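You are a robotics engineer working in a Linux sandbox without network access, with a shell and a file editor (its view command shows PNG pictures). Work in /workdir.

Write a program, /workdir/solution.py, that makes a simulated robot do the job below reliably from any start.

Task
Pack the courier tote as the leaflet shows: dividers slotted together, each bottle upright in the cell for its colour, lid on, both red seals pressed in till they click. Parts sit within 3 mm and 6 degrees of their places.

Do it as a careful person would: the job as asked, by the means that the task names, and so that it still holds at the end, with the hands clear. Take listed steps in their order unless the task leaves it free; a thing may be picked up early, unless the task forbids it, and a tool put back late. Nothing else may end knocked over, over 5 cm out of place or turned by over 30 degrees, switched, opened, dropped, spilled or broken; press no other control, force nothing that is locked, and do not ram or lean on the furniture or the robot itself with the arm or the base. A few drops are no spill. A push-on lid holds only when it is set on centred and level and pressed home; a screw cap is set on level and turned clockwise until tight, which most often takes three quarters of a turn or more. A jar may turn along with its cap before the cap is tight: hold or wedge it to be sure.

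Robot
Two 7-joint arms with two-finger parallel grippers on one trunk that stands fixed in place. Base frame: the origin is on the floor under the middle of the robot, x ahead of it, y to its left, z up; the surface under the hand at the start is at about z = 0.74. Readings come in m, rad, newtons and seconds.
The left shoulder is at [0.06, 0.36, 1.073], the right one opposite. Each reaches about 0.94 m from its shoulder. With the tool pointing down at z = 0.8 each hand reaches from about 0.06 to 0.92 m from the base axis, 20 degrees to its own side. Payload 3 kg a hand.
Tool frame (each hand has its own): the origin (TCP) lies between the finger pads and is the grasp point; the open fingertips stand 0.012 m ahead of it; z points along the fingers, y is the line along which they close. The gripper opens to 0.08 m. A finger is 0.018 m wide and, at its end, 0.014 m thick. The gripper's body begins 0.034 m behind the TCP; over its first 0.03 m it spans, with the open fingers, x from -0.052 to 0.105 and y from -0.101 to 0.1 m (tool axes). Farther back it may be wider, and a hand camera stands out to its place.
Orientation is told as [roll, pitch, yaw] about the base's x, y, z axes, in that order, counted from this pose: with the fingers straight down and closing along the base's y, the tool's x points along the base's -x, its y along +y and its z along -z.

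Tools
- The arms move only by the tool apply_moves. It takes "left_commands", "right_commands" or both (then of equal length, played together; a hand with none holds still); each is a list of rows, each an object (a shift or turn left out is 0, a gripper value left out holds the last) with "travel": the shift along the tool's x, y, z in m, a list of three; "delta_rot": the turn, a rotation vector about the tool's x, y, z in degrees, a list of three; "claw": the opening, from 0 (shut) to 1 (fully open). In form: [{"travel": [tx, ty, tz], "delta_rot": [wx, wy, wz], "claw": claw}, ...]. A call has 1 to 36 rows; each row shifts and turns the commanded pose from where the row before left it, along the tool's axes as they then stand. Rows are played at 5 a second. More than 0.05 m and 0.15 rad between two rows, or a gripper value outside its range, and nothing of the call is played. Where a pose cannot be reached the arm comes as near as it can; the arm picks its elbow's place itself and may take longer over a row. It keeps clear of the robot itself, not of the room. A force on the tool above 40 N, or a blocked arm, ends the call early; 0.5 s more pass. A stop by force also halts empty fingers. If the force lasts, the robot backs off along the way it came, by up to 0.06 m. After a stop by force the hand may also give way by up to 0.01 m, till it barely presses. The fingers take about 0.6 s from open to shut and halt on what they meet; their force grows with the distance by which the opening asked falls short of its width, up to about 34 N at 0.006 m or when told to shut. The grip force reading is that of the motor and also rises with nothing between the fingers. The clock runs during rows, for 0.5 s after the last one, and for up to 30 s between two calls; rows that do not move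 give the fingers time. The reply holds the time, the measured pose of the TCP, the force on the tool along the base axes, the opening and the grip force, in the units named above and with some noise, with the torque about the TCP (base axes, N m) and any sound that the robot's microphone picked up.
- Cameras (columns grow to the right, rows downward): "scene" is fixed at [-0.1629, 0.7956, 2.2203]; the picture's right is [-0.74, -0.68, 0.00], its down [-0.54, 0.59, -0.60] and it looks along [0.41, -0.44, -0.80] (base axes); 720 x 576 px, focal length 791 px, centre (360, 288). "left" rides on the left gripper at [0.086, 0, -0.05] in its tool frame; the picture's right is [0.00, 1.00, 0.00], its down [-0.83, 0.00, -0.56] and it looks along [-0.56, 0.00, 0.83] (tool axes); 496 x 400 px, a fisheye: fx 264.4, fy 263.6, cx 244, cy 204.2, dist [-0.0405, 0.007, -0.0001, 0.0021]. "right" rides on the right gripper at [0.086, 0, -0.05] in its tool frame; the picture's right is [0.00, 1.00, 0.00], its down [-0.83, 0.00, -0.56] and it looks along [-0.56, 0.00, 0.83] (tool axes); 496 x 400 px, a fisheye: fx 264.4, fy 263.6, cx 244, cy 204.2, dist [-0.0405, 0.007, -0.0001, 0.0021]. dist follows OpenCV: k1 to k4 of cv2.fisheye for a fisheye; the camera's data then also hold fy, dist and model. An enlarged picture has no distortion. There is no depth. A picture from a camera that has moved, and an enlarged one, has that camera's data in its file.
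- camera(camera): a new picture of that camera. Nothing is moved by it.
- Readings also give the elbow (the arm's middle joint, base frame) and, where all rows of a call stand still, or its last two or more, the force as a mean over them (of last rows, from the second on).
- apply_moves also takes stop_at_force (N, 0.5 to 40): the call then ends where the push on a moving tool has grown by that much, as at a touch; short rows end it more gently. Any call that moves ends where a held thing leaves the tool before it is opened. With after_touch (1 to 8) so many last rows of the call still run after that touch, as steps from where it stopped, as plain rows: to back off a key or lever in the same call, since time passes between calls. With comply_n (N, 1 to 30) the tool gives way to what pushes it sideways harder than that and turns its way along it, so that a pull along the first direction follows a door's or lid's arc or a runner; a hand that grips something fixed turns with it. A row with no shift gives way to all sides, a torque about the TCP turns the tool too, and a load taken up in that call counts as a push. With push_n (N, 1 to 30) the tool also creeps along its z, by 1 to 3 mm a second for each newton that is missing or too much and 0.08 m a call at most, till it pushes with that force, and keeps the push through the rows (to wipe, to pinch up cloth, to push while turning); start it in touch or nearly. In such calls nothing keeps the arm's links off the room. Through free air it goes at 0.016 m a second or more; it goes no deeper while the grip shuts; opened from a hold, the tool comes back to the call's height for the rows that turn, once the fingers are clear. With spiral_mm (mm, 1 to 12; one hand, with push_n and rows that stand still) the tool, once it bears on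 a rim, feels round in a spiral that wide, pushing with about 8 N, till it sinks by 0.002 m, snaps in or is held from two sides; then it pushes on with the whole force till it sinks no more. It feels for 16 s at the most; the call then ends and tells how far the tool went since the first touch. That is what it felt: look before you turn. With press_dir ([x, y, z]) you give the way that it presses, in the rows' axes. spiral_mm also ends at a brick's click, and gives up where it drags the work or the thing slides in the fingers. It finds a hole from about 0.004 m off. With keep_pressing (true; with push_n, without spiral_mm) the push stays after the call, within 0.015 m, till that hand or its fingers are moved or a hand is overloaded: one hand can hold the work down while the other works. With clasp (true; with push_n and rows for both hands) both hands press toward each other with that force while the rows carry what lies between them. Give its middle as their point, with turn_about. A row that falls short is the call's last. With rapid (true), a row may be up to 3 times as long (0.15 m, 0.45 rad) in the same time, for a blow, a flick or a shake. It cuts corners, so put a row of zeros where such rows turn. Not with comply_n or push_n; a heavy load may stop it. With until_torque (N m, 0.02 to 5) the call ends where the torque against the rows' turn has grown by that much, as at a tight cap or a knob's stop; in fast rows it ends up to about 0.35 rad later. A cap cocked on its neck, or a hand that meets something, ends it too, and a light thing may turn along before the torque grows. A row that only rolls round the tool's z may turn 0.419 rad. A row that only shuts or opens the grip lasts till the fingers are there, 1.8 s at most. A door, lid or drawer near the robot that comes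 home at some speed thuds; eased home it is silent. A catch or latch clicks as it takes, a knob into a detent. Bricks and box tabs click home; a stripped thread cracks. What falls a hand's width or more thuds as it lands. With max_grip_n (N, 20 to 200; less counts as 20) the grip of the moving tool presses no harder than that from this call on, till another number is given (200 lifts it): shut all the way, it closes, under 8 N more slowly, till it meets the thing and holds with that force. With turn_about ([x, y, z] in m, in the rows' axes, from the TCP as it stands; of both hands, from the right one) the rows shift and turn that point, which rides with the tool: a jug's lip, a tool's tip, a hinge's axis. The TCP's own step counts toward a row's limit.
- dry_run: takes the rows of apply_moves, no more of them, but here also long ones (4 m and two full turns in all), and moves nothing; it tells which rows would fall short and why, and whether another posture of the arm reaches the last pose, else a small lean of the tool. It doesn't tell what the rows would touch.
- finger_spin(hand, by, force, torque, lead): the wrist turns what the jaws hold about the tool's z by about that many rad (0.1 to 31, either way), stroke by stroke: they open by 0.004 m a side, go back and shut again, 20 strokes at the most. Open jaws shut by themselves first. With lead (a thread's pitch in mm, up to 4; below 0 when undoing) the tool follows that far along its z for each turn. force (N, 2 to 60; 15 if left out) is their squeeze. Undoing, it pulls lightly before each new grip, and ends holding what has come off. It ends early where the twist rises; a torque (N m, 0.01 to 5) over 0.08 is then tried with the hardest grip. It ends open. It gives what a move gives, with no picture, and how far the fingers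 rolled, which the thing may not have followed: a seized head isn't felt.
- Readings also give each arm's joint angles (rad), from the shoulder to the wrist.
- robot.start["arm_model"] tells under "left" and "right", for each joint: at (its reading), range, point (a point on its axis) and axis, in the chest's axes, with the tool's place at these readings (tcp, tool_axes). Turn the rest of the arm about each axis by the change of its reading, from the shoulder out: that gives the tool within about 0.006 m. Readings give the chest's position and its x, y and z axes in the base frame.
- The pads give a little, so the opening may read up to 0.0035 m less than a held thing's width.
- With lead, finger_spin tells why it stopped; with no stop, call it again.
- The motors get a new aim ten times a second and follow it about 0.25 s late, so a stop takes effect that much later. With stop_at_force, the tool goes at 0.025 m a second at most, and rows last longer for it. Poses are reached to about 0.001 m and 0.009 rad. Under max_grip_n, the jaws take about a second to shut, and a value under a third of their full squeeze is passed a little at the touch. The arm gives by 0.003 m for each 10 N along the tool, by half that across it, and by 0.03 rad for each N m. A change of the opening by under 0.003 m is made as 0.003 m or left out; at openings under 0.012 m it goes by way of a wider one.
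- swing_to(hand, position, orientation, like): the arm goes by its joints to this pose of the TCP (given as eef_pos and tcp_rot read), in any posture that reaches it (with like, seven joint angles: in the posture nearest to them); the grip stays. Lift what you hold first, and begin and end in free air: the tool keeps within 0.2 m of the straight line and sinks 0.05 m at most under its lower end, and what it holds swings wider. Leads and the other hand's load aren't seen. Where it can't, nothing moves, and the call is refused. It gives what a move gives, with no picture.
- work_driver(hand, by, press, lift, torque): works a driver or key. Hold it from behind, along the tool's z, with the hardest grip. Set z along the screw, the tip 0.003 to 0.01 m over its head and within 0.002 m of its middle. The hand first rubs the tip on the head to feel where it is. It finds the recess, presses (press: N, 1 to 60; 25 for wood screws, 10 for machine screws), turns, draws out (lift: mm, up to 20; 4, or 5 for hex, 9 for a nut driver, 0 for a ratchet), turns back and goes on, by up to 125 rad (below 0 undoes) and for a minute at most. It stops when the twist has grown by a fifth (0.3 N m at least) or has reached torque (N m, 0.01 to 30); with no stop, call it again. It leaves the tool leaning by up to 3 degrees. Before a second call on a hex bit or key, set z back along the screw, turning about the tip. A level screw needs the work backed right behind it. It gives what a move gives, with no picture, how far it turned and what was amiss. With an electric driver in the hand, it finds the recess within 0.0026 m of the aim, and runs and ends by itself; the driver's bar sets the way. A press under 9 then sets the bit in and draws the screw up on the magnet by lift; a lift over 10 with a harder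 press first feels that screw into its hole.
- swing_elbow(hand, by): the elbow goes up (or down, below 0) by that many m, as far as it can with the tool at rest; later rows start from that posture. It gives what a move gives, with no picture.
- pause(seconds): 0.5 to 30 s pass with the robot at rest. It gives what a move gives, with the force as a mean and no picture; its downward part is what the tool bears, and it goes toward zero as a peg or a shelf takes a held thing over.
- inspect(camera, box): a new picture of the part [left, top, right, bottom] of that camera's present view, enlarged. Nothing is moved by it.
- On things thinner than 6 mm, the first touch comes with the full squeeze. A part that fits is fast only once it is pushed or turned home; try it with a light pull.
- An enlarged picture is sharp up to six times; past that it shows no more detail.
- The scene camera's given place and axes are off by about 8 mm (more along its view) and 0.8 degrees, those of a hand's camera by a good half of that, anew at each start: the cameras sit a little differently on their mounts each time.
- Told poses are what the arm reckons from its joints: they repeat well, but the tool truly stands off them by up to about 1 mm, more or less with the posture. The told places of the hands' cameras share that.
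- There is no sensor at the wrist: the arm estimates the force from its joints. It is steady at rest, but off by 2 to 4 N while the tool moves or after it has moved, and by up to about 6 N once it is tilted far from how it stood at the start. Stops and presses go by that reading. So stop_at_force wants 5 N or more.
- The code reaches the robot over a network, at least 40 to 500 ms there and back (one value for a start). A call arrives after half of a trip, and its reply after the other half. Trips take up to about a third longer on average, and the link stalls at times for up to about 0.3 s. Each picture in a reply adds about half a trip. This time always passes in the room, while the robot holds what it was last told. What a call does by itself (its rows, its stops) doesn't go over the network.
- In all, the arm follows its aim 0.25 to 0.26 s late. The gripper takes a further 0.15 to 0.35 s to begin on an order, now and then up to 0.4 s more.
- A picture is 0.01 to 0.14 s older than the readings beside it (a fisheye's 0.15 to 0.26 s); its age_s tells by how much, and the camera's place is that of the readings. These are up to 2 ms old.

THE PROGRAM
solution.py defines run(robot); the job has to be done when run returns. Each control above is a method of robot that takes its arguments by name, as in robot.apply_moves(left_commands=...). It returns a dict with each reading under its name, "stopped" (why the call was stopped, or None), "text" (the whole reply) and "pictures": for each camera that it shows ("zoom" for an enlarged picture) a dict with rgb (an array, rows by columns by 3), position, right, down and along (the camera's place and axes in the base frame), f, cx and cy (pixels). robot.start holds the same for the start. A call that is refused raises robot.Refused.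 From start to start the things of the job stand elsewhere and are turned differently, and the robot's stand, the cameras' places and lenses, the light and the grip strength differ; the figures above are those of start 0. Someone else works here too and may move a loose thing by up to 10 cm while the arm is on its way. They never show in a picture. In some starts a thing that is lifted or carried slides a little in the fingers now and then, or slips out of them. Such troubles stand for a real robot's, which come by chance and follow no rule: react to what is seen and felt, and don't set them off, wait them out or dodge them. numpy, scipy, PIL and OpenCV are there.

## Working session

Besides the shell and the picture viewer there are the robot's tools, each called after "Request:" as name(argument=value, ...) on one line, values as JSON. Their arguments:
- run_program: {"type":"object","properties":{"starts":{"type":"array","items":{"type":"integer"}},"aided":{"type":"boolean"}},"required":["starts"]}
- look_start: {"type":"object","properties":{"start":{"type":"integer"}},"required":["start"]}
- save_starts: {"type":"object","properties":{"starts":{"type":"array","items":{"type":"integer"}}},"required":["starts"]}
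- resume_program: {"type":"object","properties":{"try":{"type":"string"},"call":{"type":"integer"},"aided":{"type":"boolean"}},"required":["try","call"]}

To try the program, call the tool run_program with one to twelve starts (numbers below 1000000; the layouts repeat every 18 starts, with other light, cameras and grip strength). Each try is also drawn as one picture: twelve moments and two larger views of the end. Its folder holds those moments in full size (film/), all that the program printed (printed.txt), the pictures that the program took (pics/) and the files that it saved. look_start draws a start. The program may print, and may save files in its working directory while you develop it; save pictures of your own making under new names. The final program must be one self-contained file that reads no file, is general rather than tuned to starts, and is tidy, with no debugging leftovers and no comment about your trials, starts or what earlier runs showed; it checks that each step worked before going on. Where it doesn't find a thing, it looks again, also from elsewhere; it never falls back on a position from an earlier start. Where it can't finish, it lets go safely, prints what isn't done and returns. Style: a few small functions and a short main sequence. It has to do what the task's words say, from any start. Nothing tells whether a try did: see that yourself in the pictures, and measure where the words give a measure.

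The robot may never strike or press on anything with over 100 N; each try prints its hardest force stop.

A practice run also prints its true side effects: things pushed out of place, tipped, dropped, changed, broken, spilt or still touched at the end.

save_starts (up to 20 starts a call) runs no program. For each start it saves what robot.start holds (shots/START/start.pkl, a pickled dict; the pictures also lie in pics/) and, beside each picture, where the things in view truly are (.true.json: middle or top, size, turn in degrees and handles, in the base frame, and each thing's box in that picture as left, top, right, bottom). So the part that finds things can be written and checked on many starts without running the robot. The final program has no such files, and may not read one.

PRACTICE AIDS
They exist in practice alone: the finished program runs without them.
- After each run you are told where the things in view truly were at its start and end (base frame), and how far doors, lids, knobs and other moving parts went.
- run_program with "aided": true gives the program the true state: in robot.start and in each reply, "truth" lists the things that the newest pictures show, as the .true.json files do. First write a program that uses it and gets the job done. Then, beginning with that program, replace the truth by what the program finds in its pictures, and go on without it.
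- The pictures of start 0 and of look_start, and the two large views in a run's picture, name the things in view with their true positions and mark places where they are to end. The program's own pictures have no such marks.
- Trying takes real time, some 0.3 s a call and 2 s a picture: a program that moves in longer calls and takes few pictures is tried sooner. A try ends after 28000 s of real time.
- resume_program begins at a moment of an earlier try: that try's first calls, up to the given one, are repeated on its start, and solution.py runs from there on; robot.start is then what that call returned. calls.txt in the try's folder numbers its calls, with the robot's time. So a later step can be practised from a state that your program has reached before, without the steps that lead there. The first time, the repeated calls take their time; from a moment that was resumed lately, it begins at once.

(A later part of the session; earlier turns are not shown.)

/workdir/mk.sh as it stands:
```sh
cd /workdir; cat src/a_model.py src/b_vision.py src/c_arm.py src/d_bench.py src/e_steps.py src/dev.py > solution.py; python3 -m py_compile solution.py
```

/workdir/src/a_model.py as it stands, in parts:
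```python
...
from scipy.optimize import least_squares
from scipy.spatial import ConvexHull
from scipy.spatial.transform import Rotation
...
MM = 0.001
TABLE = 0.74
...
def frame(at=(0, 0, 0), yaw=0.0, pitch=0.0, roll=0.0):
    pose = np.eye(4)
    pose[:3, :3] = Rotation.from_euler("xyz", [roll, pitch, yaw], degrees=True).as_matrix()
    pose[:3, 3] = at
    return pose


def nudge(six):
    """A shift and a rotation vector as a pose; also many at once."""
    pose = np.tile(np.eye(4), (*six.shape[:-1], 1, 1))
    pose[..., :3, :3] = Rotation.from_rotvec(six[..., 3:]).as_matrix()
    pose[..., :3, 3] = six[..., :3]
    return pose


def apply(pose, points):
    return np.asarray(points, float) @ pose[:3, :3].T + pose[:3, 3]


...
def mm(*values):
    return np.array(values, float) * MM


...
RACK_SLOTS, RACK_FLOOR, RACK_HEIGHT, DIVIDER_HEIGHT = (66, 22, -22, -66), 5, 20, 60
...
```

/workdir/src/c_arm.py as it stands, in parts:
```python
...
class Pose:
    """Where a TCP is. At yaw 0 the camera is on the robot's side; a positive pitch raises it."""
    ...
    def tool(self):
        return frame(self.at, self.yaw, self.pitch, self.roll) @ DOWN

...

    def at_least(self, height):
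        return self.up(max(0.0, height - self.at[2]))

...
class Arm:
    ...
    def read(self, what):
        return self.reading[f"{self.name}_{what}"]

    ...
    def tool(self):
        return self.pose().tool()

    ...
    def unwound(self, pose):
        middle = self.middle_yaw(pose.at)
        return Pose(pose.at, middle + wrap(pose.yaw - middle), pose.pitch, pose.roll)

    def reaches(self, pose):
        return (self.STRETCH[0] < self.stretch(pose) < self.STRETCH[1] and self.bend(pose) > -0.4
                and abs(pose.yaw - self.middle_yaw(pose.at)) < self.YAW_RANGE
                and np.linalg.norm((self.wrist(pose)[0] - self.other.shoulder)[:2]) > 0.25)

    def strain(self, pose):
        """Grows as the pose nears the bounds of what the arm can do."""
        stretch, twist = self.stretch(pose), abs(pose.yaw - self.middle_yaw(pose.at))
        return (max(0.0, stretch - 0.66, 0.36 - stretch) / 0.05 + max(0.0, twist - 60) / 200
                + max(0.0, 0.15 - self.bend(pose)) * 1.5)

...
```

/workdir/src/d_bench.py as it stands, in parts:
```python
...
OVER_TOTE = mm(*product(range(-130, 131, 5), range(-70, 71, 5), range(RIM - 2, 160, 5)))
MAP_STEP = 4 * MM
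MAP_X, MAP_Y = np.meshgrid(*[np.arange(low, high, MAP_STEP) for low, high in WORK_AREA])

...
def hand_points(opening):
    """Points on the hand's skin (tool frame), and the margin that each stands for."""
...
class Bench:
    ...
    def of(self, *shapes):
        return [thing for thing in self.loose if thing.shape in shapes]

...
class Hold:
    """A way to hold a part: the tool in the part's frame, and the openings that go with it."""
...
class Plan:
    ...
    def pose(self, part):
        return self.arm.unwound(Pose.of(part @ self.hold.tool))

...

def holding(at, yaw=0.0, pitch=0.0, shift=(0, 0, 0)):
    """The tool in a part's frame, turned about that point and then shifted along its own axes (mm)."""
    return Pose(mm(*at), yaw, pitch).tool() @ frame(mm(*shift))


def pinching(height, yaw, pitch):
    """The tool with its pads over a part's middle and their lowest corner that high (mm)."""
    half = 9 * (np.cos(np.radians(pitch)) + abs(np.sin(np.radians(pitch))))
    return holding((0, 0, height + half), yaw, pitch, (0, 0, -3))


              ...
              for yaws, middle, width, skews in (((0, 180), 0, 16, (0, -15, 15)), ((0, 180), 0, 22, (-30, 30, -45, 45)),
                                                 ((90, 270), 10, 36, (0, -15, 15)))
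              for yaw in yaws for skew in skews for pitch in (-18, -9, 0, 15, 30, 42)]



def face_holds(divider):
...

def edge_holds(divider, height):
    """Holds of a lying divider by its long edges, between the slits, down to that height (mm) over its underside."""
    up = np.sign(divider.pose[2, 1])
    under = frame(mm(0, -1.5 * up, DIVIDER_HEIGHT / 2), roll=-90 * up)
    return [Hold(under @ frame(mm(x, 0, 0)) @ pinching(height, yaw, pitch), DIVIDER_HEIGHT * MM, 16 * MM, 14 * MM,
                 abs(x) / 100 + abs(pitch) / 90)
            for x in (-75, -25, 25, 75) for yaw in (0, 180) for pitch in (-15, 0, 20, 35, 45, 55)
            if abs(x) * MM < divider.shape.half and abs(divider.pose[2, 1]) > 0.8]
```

```bash
cd /workdir; for s in 13 2; do echo "=========== $s"; grep -v -e joints -e '^ *[0-9.]* measure' -e stock -e 'stopped in row' -e brought -e lowered -e swung runs/034_start$s/trace.txt | cut -c1-215 | head -52; done
```

```text
=========== 13
  79.2 ===== call 59 pack_divider (66, 0)
  79.2 plan left long divider score 4.33 [638.8, 357.3, 802.0] y-95.5 p0.0 r0.0 -> [669.9, 102.3, 809.0] y-89.1 p0.0 r0.0
  99.4 gripped #24 [639.6, 357.8, 801.9] y-95.7 p0.2 r-0.3 w 2.6 expect [639.4, 357.0, 775.0] top 805.1 TRUE long divider [639.0, 356.0, 775.0] yaw -96.0 tilt 0 z [0.745, 0.805]
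 101.1 ##### drop long divider row 1 4
 102.6   call 72 apply_moves stopped: None ['heard: thud']
 103.6 NOTE DROPPED
 136.3 ===== call 106 pack_divider (66, 0)
 164.5 sight #44 [639.0, 359.0, 780.0] 0.06 score 0.194 [671.7, 356.1, 755.9] yaw 83.8 tilt 116.2 z [741.0, 770.8] TRUE long divider [673.0, 357.0, 756.0] yaw -96.0 tilt 119 z [0.74, 0.771]
 196.7 sight #48 [672.0, 356.0, 756.0] 0.06 score 0.230 [672.1, 359.6, 756.1] yaw 84.5 tilt 114.8 z [740.9, 771.2] TRUE long divider [673.0, 357.0, 756.0] yaw -96.0 tilt 119 z [0.74, 0.771]
 196.7 plan left long divider score 4.00 [622.6, 364.7, 779.2] y-5.9 p0.0 r0.0 -> [622.6, 364.7, 779.2] y-5.9 p0.0 r0.0
 221.9 shoved [ 0.0002675  -0.00055384 -0.0006    ] [0.2, -0.8, 0.0]
 243.5 sight #52 [722.0, 354.0, 756.0] 0.06 score 0.211 [680.9, 358.4, 753.8] yaw 84.6 tilt 111.1 z [740.8, 766.9] TRUE long divider [681.0, 356.0, 753.0] yaw -96.0 tilt 113 z [0.74, 0.766]
 277.0 sight #56 [681.0, 358.0, 754.0] 0.06 score 0.204 [681.1, 358.7, 752.7] yaw -95.5 tilt 108.3 z [740.4, 764.9] TRUE long divider [681.0, 356.0, 753.0] yaw -96.0 tilt 113 z [0.74, 0.766]
 277.0 plan left long divider score 3.95 [630.5, 363.8, 773.2] y-5.8 p0.0 r0.0 -> [630.5, 363.8, 773.2] y-5.8 p0.0 r0.0
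 302.1 shoved [-0.00030577 -0.00024456  0.0002    ] [0.6, -1.2, 0.1]
 324.2 sight #60 [731.0, 354.0, 753.0] 0.06 score 0.216 [691.9, 356.8, 744.5] yaw -95.5 tilt 91.5 z [740.3, 748.7] TRUE long divider [692.0, 354.0, 741.0] yaw -96.0 tilt 90 z [0.74, 0.743]
 357.2 sight #64 [692.0, 357.0, 745.0] 0.06 score 0.210 [690.8, 356.9, 743.7] yaw -95.3 tilt 90.4 z [740.0, 747.3] TRUE long divider [692.0, 354.0, 741.0] yaw -96.0 tilt 90 z [0.74, 0.743]
 357.2 plan left long divider score 2.71 [697.8, 433.3, 756.0] y84.7 p35.0 r0.0 -> [422.2, 166.2, 913.7] y-135.0 p-55.0 r-0.0
 384.4 gripped #65 [697.5, 433.5, 756.3] y84.7 p35.1 r0.2 w 58.8 expect [690.1, 357.0, 741.5] top 743.1 TRUE long divider [691.0, 354.0, 742.0] yaw -95.0 tilt 90 z [0.74, 0.744]
 404.1 plan right long divider score 3.22 [396.4, 171.6, 926.0] y-45.0 p-30.0 r0.0 -> [549.0, -468.0, 792.0] y0.0 p60.0 r0.0
 423.7 gripped #67 [396.3, 171.6, 925.9] y-45.4 p-30.1 r0.0 w 2.6 expect [411.8, 155.8, 837.0] top 934.0 TRUE long divider [410.0, 158.0, 837.0] yaw 43.0 tilt 90 z [0.74, 0.934]
 437.6 plan right long divider score 3.44 [460.0, -468.0, 797.0] y-0.0 p0.0 r0.0 -> [669.5, 102.0, 809.0] y90.9 p0.0 r0.0
 450.6 NOTE the fingers missed the long divider
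 487.4 ===== call 268 pack_divider (66, 0)
 521.0 sight #89 [460.0, -468.0, 770.0] 0.06 score 0.177 [462.4, -500.4, 743.5] yaw -179.0 tilt 89.5 z [738.6, 748.4] TRUE long divider [461.0, -501.0, 741.0] yaw -180.0 tilt 90 z [0.74, 0.743]
 553.2 sight #93 [462.0, -500.0, 744.0] 0.06 score 0.153 [462.0, -500.1, 742.5] yaw -179.6 tilt 89.7 z [739.0, 746.0] TRUE long divider [461.0, -501.0, 741.0] yaw -180.0 tilt 90 z [0.74, 0.743]
 553.2 plan right long divider score 4.15 [462.4, -552.1, 753.2] y90.4 p0.0 r0.0 -> [462.4, -552.1, 753.2] y90.4 p0.0 r0.0
 574.4 shoved [-0.00072006  0.00085145 -0.0004    ] [-2.6, 0.6, 0.3]
 599.0 sight #97 [462.0, -450.0, 742.0] 0.06 score 0.206 [461.6, -461.7, 743.4] yaw 0.7 tilt 87.1 z [738.7, 748.0] TRUE long divider [461.0, -462.0, 741.0] yaw -180.0 tilt 90 z [0.74, 0.743]
 599.0 plan right long divider score 4.19 [462.2, -513.7, 753.2] y90.7 p0.0 r0.0 -> [462.2, -513.7, 753.2] y90.7 p0.0 r0.0
 619.7 shoved [-0.00037645  0.00082522 -0.0003    ] [-0.5, -0.2, -0.1]
 644.4 sight #101 [461.0, -412.0, 742.0] 0.06 score 0.194 [460.8, -424.8, 744.9] yaw -179.5 tilt 86.6 z [738.7, 751.0] TRUE long divider [460.0, -424.0, 741.0] yaw -179.0 tilt 90 z [0.74, 0.743]
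 644.4 plan right long divider score 3.72 [461.4, -476.9, 753.2] y90.6 p0.0 r0.0 -> [461.4, -476.9, 753.2] y90.6 p0.0 r0.0
 665.9 shoved [ 0.00032924 -0.00011278 -0.0002    ] [-1.3, -0.2, 1.0]
 690.2 sight #105 [460.0, -375.0, 745.0] 0.06 score 0.219 [457.6, -387.9, 743.8] yaw -179.3 tilt 87.6 z [739.5, 748.1] TRUE long divider [461.0, -388.0, 741.0] yaw -179.0 tilt 90 z [0.74, 0.743]
 690.2 plan right long divider score 1.66 [457.0, -337.4, 756.1] y-89.3 p30.0 r0.0 -> [457.0, -337.4, 756.1] y-89.3 p30.0 r0.0
 715.0 shoved [-0.00048925  0.03089611  0.0013077 ] [-0.5, 1.3, -0.4]
 735.8 sight #109 [458.0, -458.0, 742.0] 0.06 score 0.216 [458.3, -412.9, 743.1] yaw 1.4 tilt 89.3 z [740.1, 746.1] TRUE long divider [461.0, -412.0, 741.0] yaw -178.0 tilt 90 z [0.74, 0.743]
 764.7 sight #113 [458.0, -413.0, 743.0] 0.06 score 0.194 [458.1, -412.6, 744.0] yaw 1.5 tilt 88.1 z [740.4, 747.6] TRUE long divider [461.0, -412.0, 741.0] yaw -178.0 tilt 90 z [0.74, 0.743]
 764.7 plan right long divider score 2.67 [456.7, -361.4, 755.1] y91.5 p-15.0 r0.0 -> [456.7, -361.4, 755.1] y91.5 p-15.0 r0.0
 783.5 shoved [-3.64872049e-04 -2.36313125e-05  1.79518679e-04] [-1.5, -1.2, 0.7]
 808.1 sight #117 [459.0, -463.0, 742.0] 0.06 score 0.206 [462.8, -447.4, 743.0] yaw -177.5 tilt 89.7 z [738.9, 747.1] TRUE long divider [462.0, -448.0, 741.0] yaw -178.0 tilt 90 z [0.74, 0.743]
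 808.1 plan right long divider score 4.12 [465.0, -499.4, 753.2] y92.5 p0.0 r0.0 -> [465.0, -499.4, 753.2] y92.5 p0.0 r0.0
 828.5 shoved [-0.00025489 -0.00037918 -0.0002    ] [-2.2, 0.7, 0.6]
 853.5 sight #121 [461.0, -397.0, 742.0] 0.06 score 0.201 [456.7, -411.1, 743.0] yaw 2.3 tilt 88.6 z [738.7, 747.4] TRUE long divider [460.0, -411.0, 741.0] yaw -178.0 tilt 90 z [0.74, 0.743]
 853.5 plan right long divider score 2.58 [454.6, -359.9, 755.1] y92.3 p-15.0 r0.0 -> [454.6, -359.9, 755.1] y92.3 p-15.0 r0.0
 874.5 shoved [-0.00071334  0.00035944  0.00097952] [-1.5, 0.1, -0.7]
 899.7 sight #125 [459.0, -461.0, 742.0] 0.06 score 0.196 [458.4, -445.2, 742.4] yaw 2.4 tilt 90.1 z [739.4, 745.3] TRUE long divider [462.0, -445.0, 741.0] yaw -177.0 tilt 90 z [0.74, 0.743]
 899.7 plan right long divider score 3.91 [460.6, -497.1, 753.2] y92.4 p0.0 r0.0 -> [460.6, -497.1, 753.2] y92.4 p0.0 r0.0
 920.0 shoved [-4.45409109e-04  9.32464478e-05 -1.11022302e-16] [-1.5, -0.4, 0.0]
 945.3 sight #129 [456.0, -395.0, 742.0] 0.06 score 0.200 [457.1, -408.2, 743.0] yaw -178.0 tilt 89.1 z [740.8, 745.2] TRUE long divider [460.0, -408.0, 741.0] yaw -178.0 tilt 90 z [0.74, 0.743]
 945.3 plan right long divider score 2.52 [455.4, -357.0, 755.1] y92.0 p-15.0 r0.0 -> [455.4, -357.0, 755.1] y92.0 p-15.0 r0.0
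=========== 2
  94.4 ===== call 59 pack_divider (66, 0)
  94.4 plan left long divider score 4.31 [749.0, 403.5, 802.0] y-105.2 p0.0 r0.0 -> [686.3, 78.1, 809.0] y-90.9 p0.0 r0.0
 117.5 gripped #24 [750.2, 404.0, 802.2] y-105.2 p0.1 r-0.3 w 2.7 expect [750.0, 403.8, 775.0] top 805.0 TRUE long divider [750.0, 402.0, 775.0] yaw -105.0 tilt 0 z [0.745, 0.805]
 153.1 pressed off [-0.1, -0.3, 0.2] [0.17, 0.29, 0.29] F [0.1, 1.1, 2.4]
 153.1 ##### packed 66
 153.1 ===== call 87 pack_divider (22, -50)
 153.1 plan left short divider score 4.25 [707.5, 415.4, 802.0] y-105.2 p0.0 r0.0 -> [685.5, 28.0, 818.0] y-0.9 p0.0 r0.0
 169.7 gripped #28 [707.3, 416.0, 801.9] y-105.4 p-0.4 r-0.1 w 2.7 expect [707.1, 415.4, 774.9] top 805.0 TRUE short divider [707.0, 414.0, 775.0] yaw -105.0 tilt 0 z [0.745, 0.805]
 173.5 ##### drop short divider row 7 16
 178.0 NOTE DROPPED
 247.4 ===== call 156 pack_divider (22, -50)
 289.7 sight #57 [691.0, 111.0, 780.0] 0.06 score 0.206 [672.2, 172.5, 834.3] yaw -46.9 tilt 89.4 z [827.1, 841.5] TRUE short divider [672.0, 172.0, 839.0] yaw -47.0 tilt 90 z [0.838, 0.841]
 323.7 sight #61 [672.0, 172.0, 834.0] 0.06 score 0.282 [671.5, 173.2, 839.2] yaw 132.9 tilt 89.7 z [837.4, 841.1] TRUE short divider [672.0, 172.0, 839.0] yaw -47.0 tilt 90 z [0.838, 0.841]
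 323.7 plan left short divider score 2.78 [689.7, 153.7, 854.0] y-47.1 p35.0 r-0.0 -> [541.5, -276.0, 813.7] y0.0 p-55.0 r-0.0
 347.4 gripped #62 [689.9, 153.8, 853.3] y-47.2 p35.1 r0.3 w 58.8 expect [671.9, 173.5, 839.5] top 841.1 TRUE short divider [672.0, 173.0, 840.0] yaw -47.0 tilt 90 z [0.838, 0.841]
 367.5 plan right short divider score 3.91 [556.0, -298.0, 826.0] y90.0 p-60.0 r0.0 -> [432.4, 231.6, 792.0] y135.0 p30.0 r0.0
 388.9 NOTE the fingers missed the short divider
 465.3 ===== call 265 pack_divider (22, -50)
 509.2 sight #94 [556.0, -276.0, 787.0] 0.06 score 0.267 [502.0, -276.2, 741.2] yaw 0.1 tilt 90.5 z [739.0, 743.5] TRUE short divider [503.0, -276.0, 741.0] yaw 180.0 tilt 90 z [0.74, 0.743]
 543.2 sight #98 [502.0, -276.0, 741.0] 0.06 score 0.276 [502.2, -276.2, 742.4] yaw -0.5 tilt 91.2 z [739.7, 745.1] TRUE short divider [503.0, -276.0, 741.0] yaw 180.0 tilt 90 z [0.74, 0.743]
 543.2 plan left short divider score 3.37 [475.5, -276.0, 756.0] y-180.5 p35.0 r0.0 -> [508.0, 266.5, 813.7] y-90.0 p-55.0 r0.0
 574.5 gripped #99 [475.8, -275.8, 756.1] y-180.5 p34.8 r0.1 w 58.8 expect [502.3, -276.1, 741.5] top 743.0 TRUE short divider [504.0, -276.0, 742.0] yaw 180.0 tilt 90 z [0.74, 0.743]
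 595.4 plan left short divider score 4.18 [530.0, 252.0, 826.0] y-0.0 p60.0 r-0.0 -> [508.0, -285.0, 792.0] y-90.0 p-30.0 r0.0
 612.3 NOTE the fingers missed the short divider
 680.6 ===== call 376 pack_divider (22, -50)
 723.7 sight #132 [508.0, 252.0, 787.0] 0.06 score 0.289 [507.9, 306.3, 742.9] yaw 89.5 tilt 91.3 z [740.3, 745.5] TRUE short divider [508.0, 305.0, 741.0] yaw 90.0 tilt 90 z [0.74, 0.743]
 758.7 sight #136 [508.0, 306.0, 743.0] 0.06 score 0.257 [507.7, 306.2, 742.3] yaw -90.1 tilt 90.6 z [740.0, 744.7] TRUE short divider [508.0, 305.0, 741.0] yaw 90.0 tilt 90 z [0.74, 0.743]
 758.7 plan left short divider score 3.46 [507.7, 279.5, 756.0] y-90.1 p35.0 r0.0 -> [541.5, -276.0, 813.7] y-0.0 p-55.0 r0.0
 780.8 gripped #137 [507.4, 280.1, 756.4] y-90.3 p34.7 r-0.4 w 58.8 expect [507.3, 306.2, 741.5] top 743.2 TRUE short divider [508.0, 305.0, 742.0] yaw 90.0 tilt 90 z [0.74, 0.743]
 802.0 plan left short divider score 4.13 [556.0, -254.0, 826.0] y-90.0 p-30.0 r0.0 -> [384.4, -15.6, 792.0] y-135.0 p60.0 r0.0
 817.9 NOTE the fingers missed the short divider
 896.0 ===== call 485 pack_divider (22, -50)
```

```bash
cd /workdir; ls runs/034_start4 runs/034_start4/film; tail -22 runs/034_start4/trace.txt | cut -c1-250 | grep -v joints; cat t52.py; grep -v -e joints -e '^ *[0-9.]* measure' -e stock -e 'stopped in row' runs/034_start9/trace.txt | cut -c1-250 | sed -n 1,60p
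```

```text
runs/034_start4:
bench1534.pkl
bench219.pkl
bench389.pkl
bench917.pkl
calls.txt
film
film.png
log.pkl
pics
printed.txt
solution.py
trace.txt

runs/034_start4/film:
00_0s.png
01_51s.png
02_88s.png
03_146s.png
04_230s.png
05_380s.png
06_538s.png
07_744s.png
08_916s.png
09_1139s.png
10_1340s.png
11_1624s.png
1489.0 sight #195 [561.0, 141.0, 790.0] 0.13 score 0.103 [461.1, 217.1, 791.2] yaw -72.2 tilt 95.2 z [741.7, 840.7] TRUE short divider [608.0, 245.0, 775.0] yaw -90.0 tilt 4 z [0.745, 0.805]
1525.7 sight #199 [461.0, 217.0, 791.0] 0.06 score 0.112 [446.9, 217.5, 786.2] yaw 178.6 tilt 86.8 z [754.4, 818.1] TRUE short divider [608.0, 245.0, 775.0] yaw -90.0 tilt 4 z [0.745, 0.805]
1525.7 NOTE the short divider is not to be seen
1545.7 swung left [-0.005, -0.433, -0.588, 2.529, -0.279, 1.0, -0.393]
1602.4 stock [('rack', [0.676, 0.225, 0.753], 1.0), ('short divider', [0.61, 0.246, 0.775], 0.0), ('lid', [0.826, -0.029, 0.757], 1.01), ('pink bottle', [0.603, -0.189, 0.804], 0.96), ('pink bottle', [0.674, -0.398, 0.804], 0.94), ('purple bottle', [
1602.4 ===== call 776 pack_divider (-22, 0)
from off import *
L=rawlog(sys.argv[1]); ims=[]
for n in map(int,sys.argv[2:]):
    v=mkview(L[n]); im=np.uint8(255*(v.lens['rgb']/255)**0.7)[...,::-1].copy(); ims.append(cv2.copyMakeBorder(im,0,496-im.shape[0],0,496-im.shape[1],0))
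sheet(ims,cols=4,sc=0.7)
  88.2 ===== call 60 pack_divider (66, 0)
  88.2 plan left long divider score 4.32 [579.8, 342.6, 802.0] y-53.1 p0.0 r0.0 -> [617.3, 30.9, 809.0] y-90.4 p0.0 r0.0
 109.7 gripped #25 [580.4, 342.9, 801.8] y-52.8 p0.0 r0.0 w 2.6 expect [580.1, 343.4, 775.0] top 805.0 TRUE long divider [581.0, 344.0, 775.0] yaw -53.0 tilt 0 z [0.745, 0.805]
 111.7 ##### drop long divider row 2 4
 113.3   call 73 apply_moves stopped: None ['heard: thud']
 114.6 NOTE DROPPED
 152.7 ===== call 107 pack_divider (66, 0)
 182.1 sight #45 [580.0, 343.0, 780.0] 0.06 score 0.175 [568.9, 336.9, 767.1] yaw 127.7 tilt 86.2 z [752.6, 781.7] TRUE long divider [570.0, 336.0, 765.0] yaw -53.0 tilt 90 z [0.758, 0.771]
 182.1 plan left long divider score 4.15 [584.0, 318.1, 776.4] y-52.3 p-6.6 r-3.8 -> [394.3, -245.7, 753.5] y-135.0 p0.0 r0.0
 210.0 gripped #46 [584.4, 318.5, 776.5] y-52.1 p-6.4 r-3.6 w 61.4 expect [569.3, 337.2, 767.1] top 781.6 TRUE long divider [572.0, 337.0, 765.0] yaw -53.0 tilt 91 z [0.758, 0.772]
 219.0   call 131 apply_moves stopped: None ['heard: thud, thud, thud, thud']
 220.3 brought #47 [392.8, -245.2, 806.3] y-135.0 p0.0 r-0.3 w 0.0 expect [410.4, -227.6, 799.6] top 801.5 TRUE long divider [281.0, -102.0, 746.0] yaw 5.0 tilt 90 z [0.741, 0.751]
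 220.3 NOTE the part slipped out of the fingers
 260.6 ===== call 164 pack_divider (66, 0)
 295.2 sight #66 [393.0, -245.0, 780.0] 0.06 score 0.055 [347.5, -256.4, 824.0] yaw -1.6 tilt 91.4 z [740.2, 907.8] TRUE long divider [281.0, -102.0, 746.0] yaw 5.0 tilt 90 z [0.741, 0.751]
 329.9 sight #70 [393.0, -245.0, 780.0] 0.13 score 0.169 [282.0, -102.4, 747.1] yaw 5.4 tilt 91.3 z [741.1, 753.1] TRUE long divider [281.0, -102.0, 746.0] yaw 5.0 tilt 90 z [0.741, 0.751]
 371.7 sight #74 [282.0, -102.0, 747.0] 0.06 score 0.157 [280.8, -102.0, 745.8] yaw -174.7 tilt 88.9 z [741.1, 750.5] TRUE long divider [281.0, -102.0, 746.0] yaw 5.0 tilt 90 z [0.741, 0.751]
 371.7 plan left long divider score 2.99 [354.2, -95.4, 756.7] y-175.1 p21.6 r-1.2 -> [482.0, 348.0, 755.9] y-0.0 p20.0 r0.0
 394.1 gripped #75 [354.2, -95.1, 757.0] y-175.4 p21.7 r-1.0 w 59.2 expect [280.7, -101.3, 745.8] top 750.4 TRUE long divider [281.0, -102.0, 746.0] yaw 6.0 tilt 90 z [0.741, 0.751]
 406.0 brought #76 [480.7, 348.7, 806.9] y0.1 p20.1 r0.2 w 59.2 expect [554.7, 348.8, 797.8] top 799.5 TRUE long divider [556.0, 351.0, 798.0] yaw -179.0 tilt 91 z [0.795, 0.801]
 413.1 lowered off [0.4, -0.1, -1.4] [-0.06, 0.07, -0.11] F [0.5, -1.8, 1.1]
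 416.3 plan left long divider score 3.76 [582.7, 348.0, 756.0] y-0.0 p35.0 r0.0 -> [422.2, -217.8, 863.7] y-135.0 p-55.0 r-0.0
 430.7 gripped #77 [582.6, 347.4, 755.7] y0.1 p34.8 r-0.2 w 58.6 expect [556.0, 347.3, 741.5] top 743.1 TRUE long divider [557.0, 348.0, 742.0] yaw -180.0 tilt 90 z [0.74, 0.743]
 441.9 brought #78 [422.1, -217.5, 913.7] y-135.2 p-55.3 r0.0 w 58.6 expect [412.0, -227.5, 887.1] top 984.1 TRUE long divider [413.0, -227.0, 888.0] yaw -98.0 tilt 90 z [0.79, 0.985]
 449.4 lowered off [0.1, 0.3, -0.5] [0.3, -0.07, -0.11] F [-2.2, 2.5, 2.6]
 452.5 plan left long divider score 3.89 [396.4, -212.4, 926.0] y-45.0 p-30.0 r0.0 -> [501.0, 300.0, 792.0] y0.0 p60.0 r0.0
 467.6 NOTE the fingers missed the long divider
 507.9 ===== call 280 pack_divider (66, 0)
 543.5 sight #97 [412.0, -228.0, 837.0] 0.06 score 0.192 [339.2, -302.9, 748.8] yaw 44.8 tilt 94.9 z [743.5, 754.2] TRUE long divider [338.0, -305.0, 741.0] yaw 46.0 tilt 90 z [0.74, 0.743]
 576.8 sight #101 [339.0, -303.0, 749.0] 0.06 score 0.161 [339.8, -304.3, 743.7] yaw 44.7 tilt 92.2 z [739.9, 747.5] TRUE long divider [338.0, -305.0, 741.0] yaw 46.0 tilt 90 z [0.74, 0.743]
 576.8 plan right long divider score 3.35 [358.7, -285.5, 756.0] y44.7 p35.0 r0.0 -> [422.2, 289.8, 863.7] y135.0 p-55.0 r0.0
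 605.7 gripped #102 [357.9, -285.2, 756.3] y44.9 p35.5 r0.2 w 58.6 expect [339.2, -303.7, 741.5] top 743.1 TRUE long divider [338.0, -306.0, 742.0] yaw 45.0 tilt 90 z [0.74, 0.743]
 615.9 brought #103 [423.7, 289.6, 913.4] y135.5 p-54.2 r-0.5 w 58.6 expect [413.4, 300.1, 887.0] top 984.1 TRUE long divider [414.0, 300.0, 885.0] yaw -153.0 tilt 91 z [0.787, 0.982]
 623.0 lowered off [-0.6, 0.3, 2.6] [-0.18, -0.01, 0.11] F [-0.4, -1.2, 1.2]
 626.1 plan right long divider score 3.94 [396.4, 284.4, 926.0] y45.0 p-30.0 r-0.0 -> [412.0, -187.0, 792.0] y90.0 p60.0 r-0.0
 641.0 gripped #104 [397.1, 284.4, 925.9] y45.1 p-30.2 r-0.2 w 2.5 expect [412.6, 299.4, 837.0] top 934.0 TRUE long divider [413.0, 300.0, 837.0] yaw -171.0 tilt 90 z [0.74, 0.934]
 650.2 brought #105 [410.2, -187.6, 840.3] y90.1 p59.5 r0.4 w 2.5 expect [409.7, -276.4, 818.3] top 848.8 TRUE long divider [410.0, -276.0, 818.0] yaw 90.0 tilt 0 z [0.787, 0.848]
 657.0 lowered off [-0.2, 0.2, 0.7] [0.01, 0.01, 0.11] F [0.7, 0.9, 1.2]
 659.9 plan left long divider score 4.05 [412.0, -276.0, 797.0] y-90.0 p0.0 r0.0 -> [617.1, 30.7, 809.0] y-90.3 p0.0 r0.0
 680.6 gripped #106 [411.8, -276.9, 797.4] y-89.9 p0.0 r0.0 w 2.6 expect [411.8, -276.0, 770.0] top 800.0 TRUE long divider [412.0, -276.0, 770.0] yaw 90.0 tilt 0 z [0.74, 0.8]
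 689.0 brought #108 [617.2, 30.5, 934.8] y-90.4 p0.0 r0.0 w 2.6 expect [617.2, 31.4, 907.4] top 937.4 TRUE long divider [618.0, 32.0, 907.0] yaw 90.0 tilt 0 z [0.877, 0.938]
 700.2 lowered off [0.1, 0.4, 0.4] [0.01, 0.0, 0.0] F [-0.5, -0.2, 0.9]
 715.0 pressed off [0.9, -0.0, -0.0] [0.23, 0.0, -0.17] F [-1.6, -0.8, 0.5]
 715.0 ##### packed 66
 715.0 ===== call 372 pack_divider (22, -50)
 715.0 plan left short divider score 3.94 [448.7, 58.5, 802.0] y-64.3 p0.0 r0.0 -> [617.1, -18.9, 818.0] y-0.4 p0.0 r0.0
 729.1 NOTE the fingers missed the short divider
 796.2 ===== call 438 pack_divider (22, -50)
 839.2 sight #139 [449.0, 59.0, 775.0] 0.06 score 0.107 [498.0, 129.2, 775.3] yaw 21.8 tilt 55.0 z [742.4, 808.2] TRUE short divider [394.0, -35.0, 743.0] yaw 105.0 tilt 93 z [0.74, 0.746]
 872.7 sight #143 [498.0, 129.0, 775.0] 0.06 score 0.093 [503.0, 135.0, 765.1] yaw -160.4 tilt 63.2 z [739.0, 791.3] TRUE short divider [394.0, -35.0, 743.0] yaw 105.0 tilt 93 z [0.74, 0.746]
 903.6 sight #147 [449.0, 59.0, 775.0] 0.13 score 0.089 [341.9, -70.7, 747.2] yaw -71.1 tilt 98.2 z [739.0, 755.4] TRUE short divider [343.0, -73.0, 741.0] yaw 108.0 tilt 90 z [0.74, 0.743]
 940.2 sight #151 [617.0, -19.0, 804.0] 0.06 score 0.090 [513.6, -50.1, 780.0] yaw 25.0 tilt 121.5 z [758.1, 801.9] TRUE short divider [394.0, -35.0, 743.0] yaw 105.0 tilt 93 z [0.74, 0.746]
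 973.1 sight #155 [514.0, -50.0, 780.0] 0.06 score 0.105 [453.6, -82.3, 764.7] yaw 24.7 tilt 68.7 z [746.7, 782.7] TRUE short divider [394.0, -35.0, 743.0] yaw 105.0 tilt 93 z [0.74, 0.746]
1006.0 sight #159 [454.0, -82.0, 765.0] 0.06 score 0.092 [409.8, -112.5, 761.0] yaw 10.0 tilt 103.1 z [741.8, 780.1] TRUE short divider [343.0, -73.0, 741.0] yaw 108.0 tilt 90 z [0.74, 0.743]
1037.8 sight #163 [617.0, -19.0, 804.0] 0.13 score 0.081 [493.8, -166.5, 792.4] yaw 92.1 tilt 92.5 z [744.1, 840.7] TRUE short divider [394.0, -35.0, 743.0] yaw 105.0 tilt 93 z [0.74, 0.746]
1074.6 sight #167 [449.0, 59.0, 775.0] 0.06 score 0.102 [500.9, 125.0, 778.4] yaw 20.2 tilt 137.2 z [741.0, 815.8] TRUE short divider [394.0, -35.0, 743.0] yaw 105.0 tilt 93 z [0.74, 0.746]
1107.2 sight #171 [501.0, 125.0, 778.0] 0.06 score 0.098 [453.8, 129.3, 765.0] yaw -156.0 tilt 93.7 z [747.8, 782.2] TRUE short divider [394.0, -35.0, 743.0] yaw 105.0 tilt 93 z [0.74, 0.746]
1139.5 sight #175 [454.0, 129.0, 765.0] 0.06 score 0.089 [496.7, 132.5, 767.5] yaw 24.3 tilt 70.1 z [745.6, 789.4] TRUE short divider [394.0, -35.0, 743.0] yaw 105.0 tilt 93 z [0.74, 0.746]
1170.0 sight #179 [449.0, 59.0, 775.0] 0.13 score 0.087 [342.1, -71.0, 747.2] yaw -71.3 tilt 97.6 z [738.6, 755.9] TRUE short divider [343.0, -73.0, 741.0] yaw 108.0 tilt 90 z [0.74, 0.743]
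1206.1 sight #183 [533.0, 20.0, 790.0] 0.06 score 0.103 [490.9, -63.6, 763.7] yaw 24.6 tilt 113.6 z [743.9, 783.6] TRUE short divider [394.0, -35.0, 743.0] yaw 105.0 tilt 93 z [0.74, 0.746]
```

View /workdir/runs/034_start4/film/09_1139s.png

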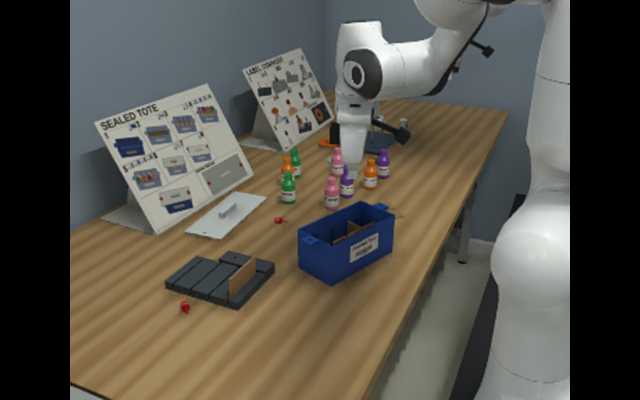

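```bash
cd /workdir; python3 t52.py 034_start4 136 137 138 139; cat sheet.py | head -20; grep -n "def sheet" -A10 off.py
```

```text
import sys
from PIL import Image, ImageDraw
out,cols,sz=sys.argv[1],int(sys.argv[2]),float(sys.argv[3]); fs=sys.argv[4:]
ims=[Image.open(f).convert('RGB') for f in fs]
if sz>10: ims=[i.resize((int(sz),int(i.height*sz/i.width)),Image.LANCZOS) for i in ims]
else: ims=[i.resize((int(i.width*sz),int(i.height*sz)),Image.LANCZOS) for i in ims]
w=max(i.width for i in ims);h=max(i.height for i in ims)
S=Image.new('RGB',(w*cols,h*((len(ims)+cols-1)//cols)))
for k,i in enumerate(ims):
    ImageDraw.Draw(i).text((3,3),fs[k].split('/')[-1],fill=(255,255,0)); S.paste(i,(k%cols*w,k//cols*h))
S.save(out)
26:def sheet(ims,f='/workdir/v/a.png',cols=4,sc=1):
27-    ims=list(ims)
28-    while len(ims)%cols: ims.append(ims[0]*0)
29-    cv2.imwrite(f,cv2.resize(np.vstack([np.hstack(ims[k:k+cols]) for k in range(0,len(ims),cols)]),None,fx=sc,fy=sc,interpolation=cv2.INTER_AREA))
30-def truth(s):
31-    T={}
32-    for c in ['scene','left','right']:
33-        for t in json.load(open(f'/workdir/shots/{s%18}/pics/000_{c}.true.json'))['things']: T[(t['name'],tuple(t['centre']))]=t
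34-    return list(T.values())
35-class FR:
36-    def __init__(s,st): s.start=pickle.load(open(f'/workdir/shots/{st%18}/start.pkl','rb'))
```

```bash
cd /workdir; cp -r src /tmp/src_034; python3 - <<'EOF'
import re
p='src/a_model.py'; s=open(p).read()
s=s.replace("from scipy.spatial import ConvexHull","from scipy.spatial import ConvexHull, KDTree")
open(p,'w').write(s)

p='src/c_arm.py'; s=open(p).read()
s=s.replace('''    def at_least(self, height):''','''    def back(self, by):
        return replace(self, at=self.at - by * self.tool()[:3, 2])

    def at_least(self, height):''')
open(p,'w').write(s)

p='src/d_bench.py'; s=open(p).read()
s=s.replace('''def holding(at, yaw=0.0''','''def meetings(plan, holds):
    """The ways in which the other hand can take the held part in mid-air, best first."""
    giver, taker, found = plan.arm, plan.arm.other, []
    skin = KDTree(apply(plan.hold.tool, hand_points(plan.hold.width + plan.hold.slack)[0]))
    for hold in holds:
        tools = np.array([plan.hold.tool, hold.tool])
        room = skin.query(apply(hold.tool, hand_points(hold.width + hold.spare)[0]))[0].min()
        for yaw, pitch in product(range(-45, 46, 15), (0, -15, -30)):
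            aims = apply(frame(yaw=yaw, pitch=pitch), [(0, -arm.side, -1) for arm in (giver, taker)])
            turn = Rotation.align_vectors(aims, tools[:, :3, 2])[0].as_rotvec()
            part = nudge(np.r_[MEETING, turn]) @ frame(-tools[:, :3, 3].mean(0))
            poses = [(arm, arm.unwound(Pose.of(part @ tool))) for arm, tool in zip((giver, taker), tools)]
            if room > 0.02 and all(arm.reaches(pose) for arm, pose in poses):
                cost = sum(arm.strain(pose) + abs(pose.pitch) / 200 for arm, pose in poses) + abs(yaw) / 100
                found.append(Plan(taker, plan.thing, hold, part, part, 30 * min(room, 0.04) - cost - hold.cost))
    return sorted(found, key=lambda plan: -plan.score)


def holding(at, yaw=0.0''')
s=s.replace('''MAP_STEP = 4 * MM
''','''MEETING = (0.5, 0.0, TABLE + 0.31)      # where one hand passes a part to the other
MAP_STEP = 4 * MM
''')
s=s.replace('''                                                 ((90, 270), 10, 36, (0, -15, 15)))
              for yaw in yaws for skew in skews for pitch in (-18, -9, 0, 15, 30, 42)]


''','''                                                 ((90, 270), 10, 36, (0, -15, 15)))
              for yaw in yaws for skew in skews for pitch in (-18, -9, 0, 15, 30, 42)]

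''')
i=s.index('def edge_holds')
s=s[:i]+'''def end_holds(divider):
    """Holds of a divider by its faces, in the middle of one end."""
    at = (divider.shape.half / MM - 6, 0, DIVIDER_HEIGHT / 2)
    return [Hold(frame(yaw=end) @ holding(at, 0, 90) @ frame(yaw=side), 3 * MM, 24 * MM, 24 * MM)
            for end in (0, 180) for side in (0, 180)]


def edge_holds(divider, height):
    """Holds of a lying divider by its long edges, between the slits, down to that height (mm) over its underside."""
    up = np.sign(divider.pose[2, 1])
    under = frame(mm(0, -1.5 * up, DIVIDER_HEIGHT / 2), roll=-90 * up)
    return [Hold(under @ frame(mm(x, 0, 0)) @ pinching(height, yaw, pitch), (DIVIDER_HEIGHT - 4) * MM, 20 * MM, 18 * MM,
                 abs(x) / 100 + abs(pitch) / 60)
            for x in (-75, -25, 25, 75) for yaw in (0, 180) for pitch in (-15, 0, 20, 35)
            if abs(x) * MM < divider.shape.half and abs(divider.pose[2, 1]) > 0.8]
'''
open(p,'w').write(s)
EOF
sed -n 1,25p off.py; sed -n 35,60p off.py; cat t49.py
```

```text
import pickle,glob,json,time,sys,os
exec(''.join(open('/workdir/src/'+f).read() for f in ('a_model.py','b_vision.py','c_arm.py','d_bench.py')))
class FA:
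    def __init__(s,n): s.name=n; s.wood=None; s.mount=np.zeros(6)
    def tool(s): return s.t
    def opening(s): return s.o
def rawlog(d): return pickle.load(open(glob.glob('/workdir/runs/'+d+'/log.pkl')[0],'rb'))
def mkview(e,a=None,n=0):
    if a is None: a=FA(e['hand']); a.mount=e['mount']; a.wood=e['wood']
    a.t,a.o=e['tool'],e['opening']
    v=View(dict(e['pic'],rgb=cv2.imdecode(e['pic']['rgb'],1)),a); v.tag=e['tag']; v.n=n; return v
def load(d,upto=None):
    arms={h:FA(h) for h in('left','right')}
    return [mkview(e,arms[e['hand']],n) for n,e in enumerate(rawlog(d)[:upto])],arms
PAL=np.uint8([[120,90,50],[200,200,200],[170,170,170],[0,0,255],[60,60,255],[255,0,0],[0,255,0],[255,160,0],[140,0,200],[160,40,200],[255,140,200]])
def draw(v,things=(),kinds=False,label=''):
    im=(PAL[v.kind] if kinds else np.uint8(255*(v.lens['rgb']/255)**0.8))[...,::-1].copy(); im[v.hidden>0]//=2
    for t in things:
        pts,px,n=outline(v,t); sh,f=find_edges(v,v.mask(t.shape.colour),px,n,4)
        for p,nn,s,ff in zip(px,n,sh,f):
            if np.abs(p).max()>2000: continue
            cv2.circle(im,tuple(np.int32(p*16)),12,(0,255,255) if ff else (0,0,255),-1,cv2.LINE_AA,4)
            if ff: cv2.line(im,tuple(np.int32(p*16)),tuple(np.int32((p+nn*s*10)*16)),(0,255,0),1,cv2.LINE_AA,4)
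    cv2.putText(im,'%s %s %s'%(v.n,v.arm.name[0],label),(3,14),0,0.5,(255,255,255))
    return cv2.copyMakeBorder(im,0,496-im.shape[0],0,0,0)
class FR:
    def __init__(s,st): s.start=pickle.load(open(f'/workdir/shots/{st%18}/start.pkl','rb'))
def rebench(run):
    s=int(run.split('start')[1]); L=rawlog(run); b=Bench(FR(s)); arms={h:FA(h) for h in('left','right')}
    n=next((k for k,e in enumerate(L) if e['tag']!='survey'),len(L)); vs=[mkview(e,arms[e['hand']],k) for k,e in enumerate(L[:n])]
    sv=[v for v in vs if 'dist' in v.lens][:6]
    b.find_tote(sv)
    for h in('right','left'):
        c=[v for v in vs if v.arm.name==h and 'dist' not in v.lens and v.n>sv[-1].n+NZ(vs,sv)]
        if c: fit(b.tote,c,calibrate=True)
        fit(b.tote,c+[v for v in sv if v.arm.name==h],reach=4*MM,calibrate=True)
    b.calibrated=True; b.take_stock(sv); b.map_table(sv); b.loose+=b.search([[v] for v in vs if 'dist' not in v.lens and v.n<sv[-1].n+1+NZ(vs,sv)],2,(SEAL,0),(SEAL,20),(SEAL,101)); b.cal=arms; return b,sv
def mapim(b):
    im=np.uint8(b.room>0)[...,None]*np.uint8([60,100,140])
    for j,x in enumerate(b.back): im[j,min(int((x-MAP_X[0,0])/MAP_STEP),im.shape[1]-1)]=(0,0,255)
    for t in b.loose+[b.tote]:
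        cv2.polylines(im,[cv2.convexHull(np.int32((t.corners()[:,:2]-[MAP_X[0,0],MAP_Y[0,0]])/MAP_STEP))],True,(0,255,0))
    return cv2.resize(im[::-1],None,fx=2,fy=2,interpolation=0)

def NZ(vs,sv): return sum(np.allclose(v.tool,sv[-1].tool) for v in vs if v.n>sv[-1].n)
def loadbench(path):
    L,S,room,back,slots=pickle.load(open(path,'rb')); b=Bench(FR(int(path.split('start')[1].split('/')[0])))
    def un(n,pose,seen,ask):
        k,_,c=n.partition(':'); return Thing(globals()[k][c] if c else globals()[k],pose,seen,ASKEW if ask else ON_TABLE)
    b.tote,*b.loose=[un(*t) for t in L]; b.seats=[un(*t) for t in S]; b.room,b.back,b.slots=room,back,slots; b.calibrated=True
    return b
from dv import *
exec(open('src/e_steps.py').read())
def note(k,*a):
    if k=='plan': print('   plan',a[0].arm.name,'%.2f'%a[0].score,np.round(a[1].numbers()*[1e3,1e3,1e3,1,1,1]).tolist(),np.round(a[2].numbers()*[1e3,1e3,1e3,1,1,1]).tolist())
Arm.can_follow=lambda s,p:True
class Done(Exception): pass
def seize(*a): raise Done
def sweep(plan): print('   push',np.round(1000*(plan.goal-plan.start)[:3,3])); raise Done
C=cases(); cache=pickle.load(open('/tmp/t49.pkl','rb')) if os.path.exists('/tmp/t49.pkl') else {}
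for k in (map(int,sys.argv[1:]) if sys.argv[1:] else range(len(C))):
    c=C[k]; T=c['truth']; shape=LONG_DIVIDER if 'long' in T['name'] else SHORT_DIVIDER; tc=np.array(T['centre'])
    b=loadbench(c['bench'])
    if k not in cache:
        cache[k]=likeliest(shape,[Evidence(v,b.others()) for v in V(c['close'])],tc+[0.01,-0.01,0],0.045).pose; pickle.dump(cache,open('/tmp/t49.pkl','wb'))
    d=settled(Thing(shape,cache[k].copy(),1,ASKEW)); b.loose.append(d); rack=b.of(RACK)[0]; t0=time.time()
    for a in b.arms: a.cruise=max(CRUISE,TABLE+0.11+2*shape.half)
    print(k,T['name'],'tilt',T['tilt'],T['foot_top_z'],'lean %.3f'%d.pose[2,1],d.spread is ASKEW)
    try:
        turn_up(b,d) or slide_out(b,d) or print('    none')
    except Done: pass
    print('    %.0f s'%(time.time()-t0),flush=True)
```

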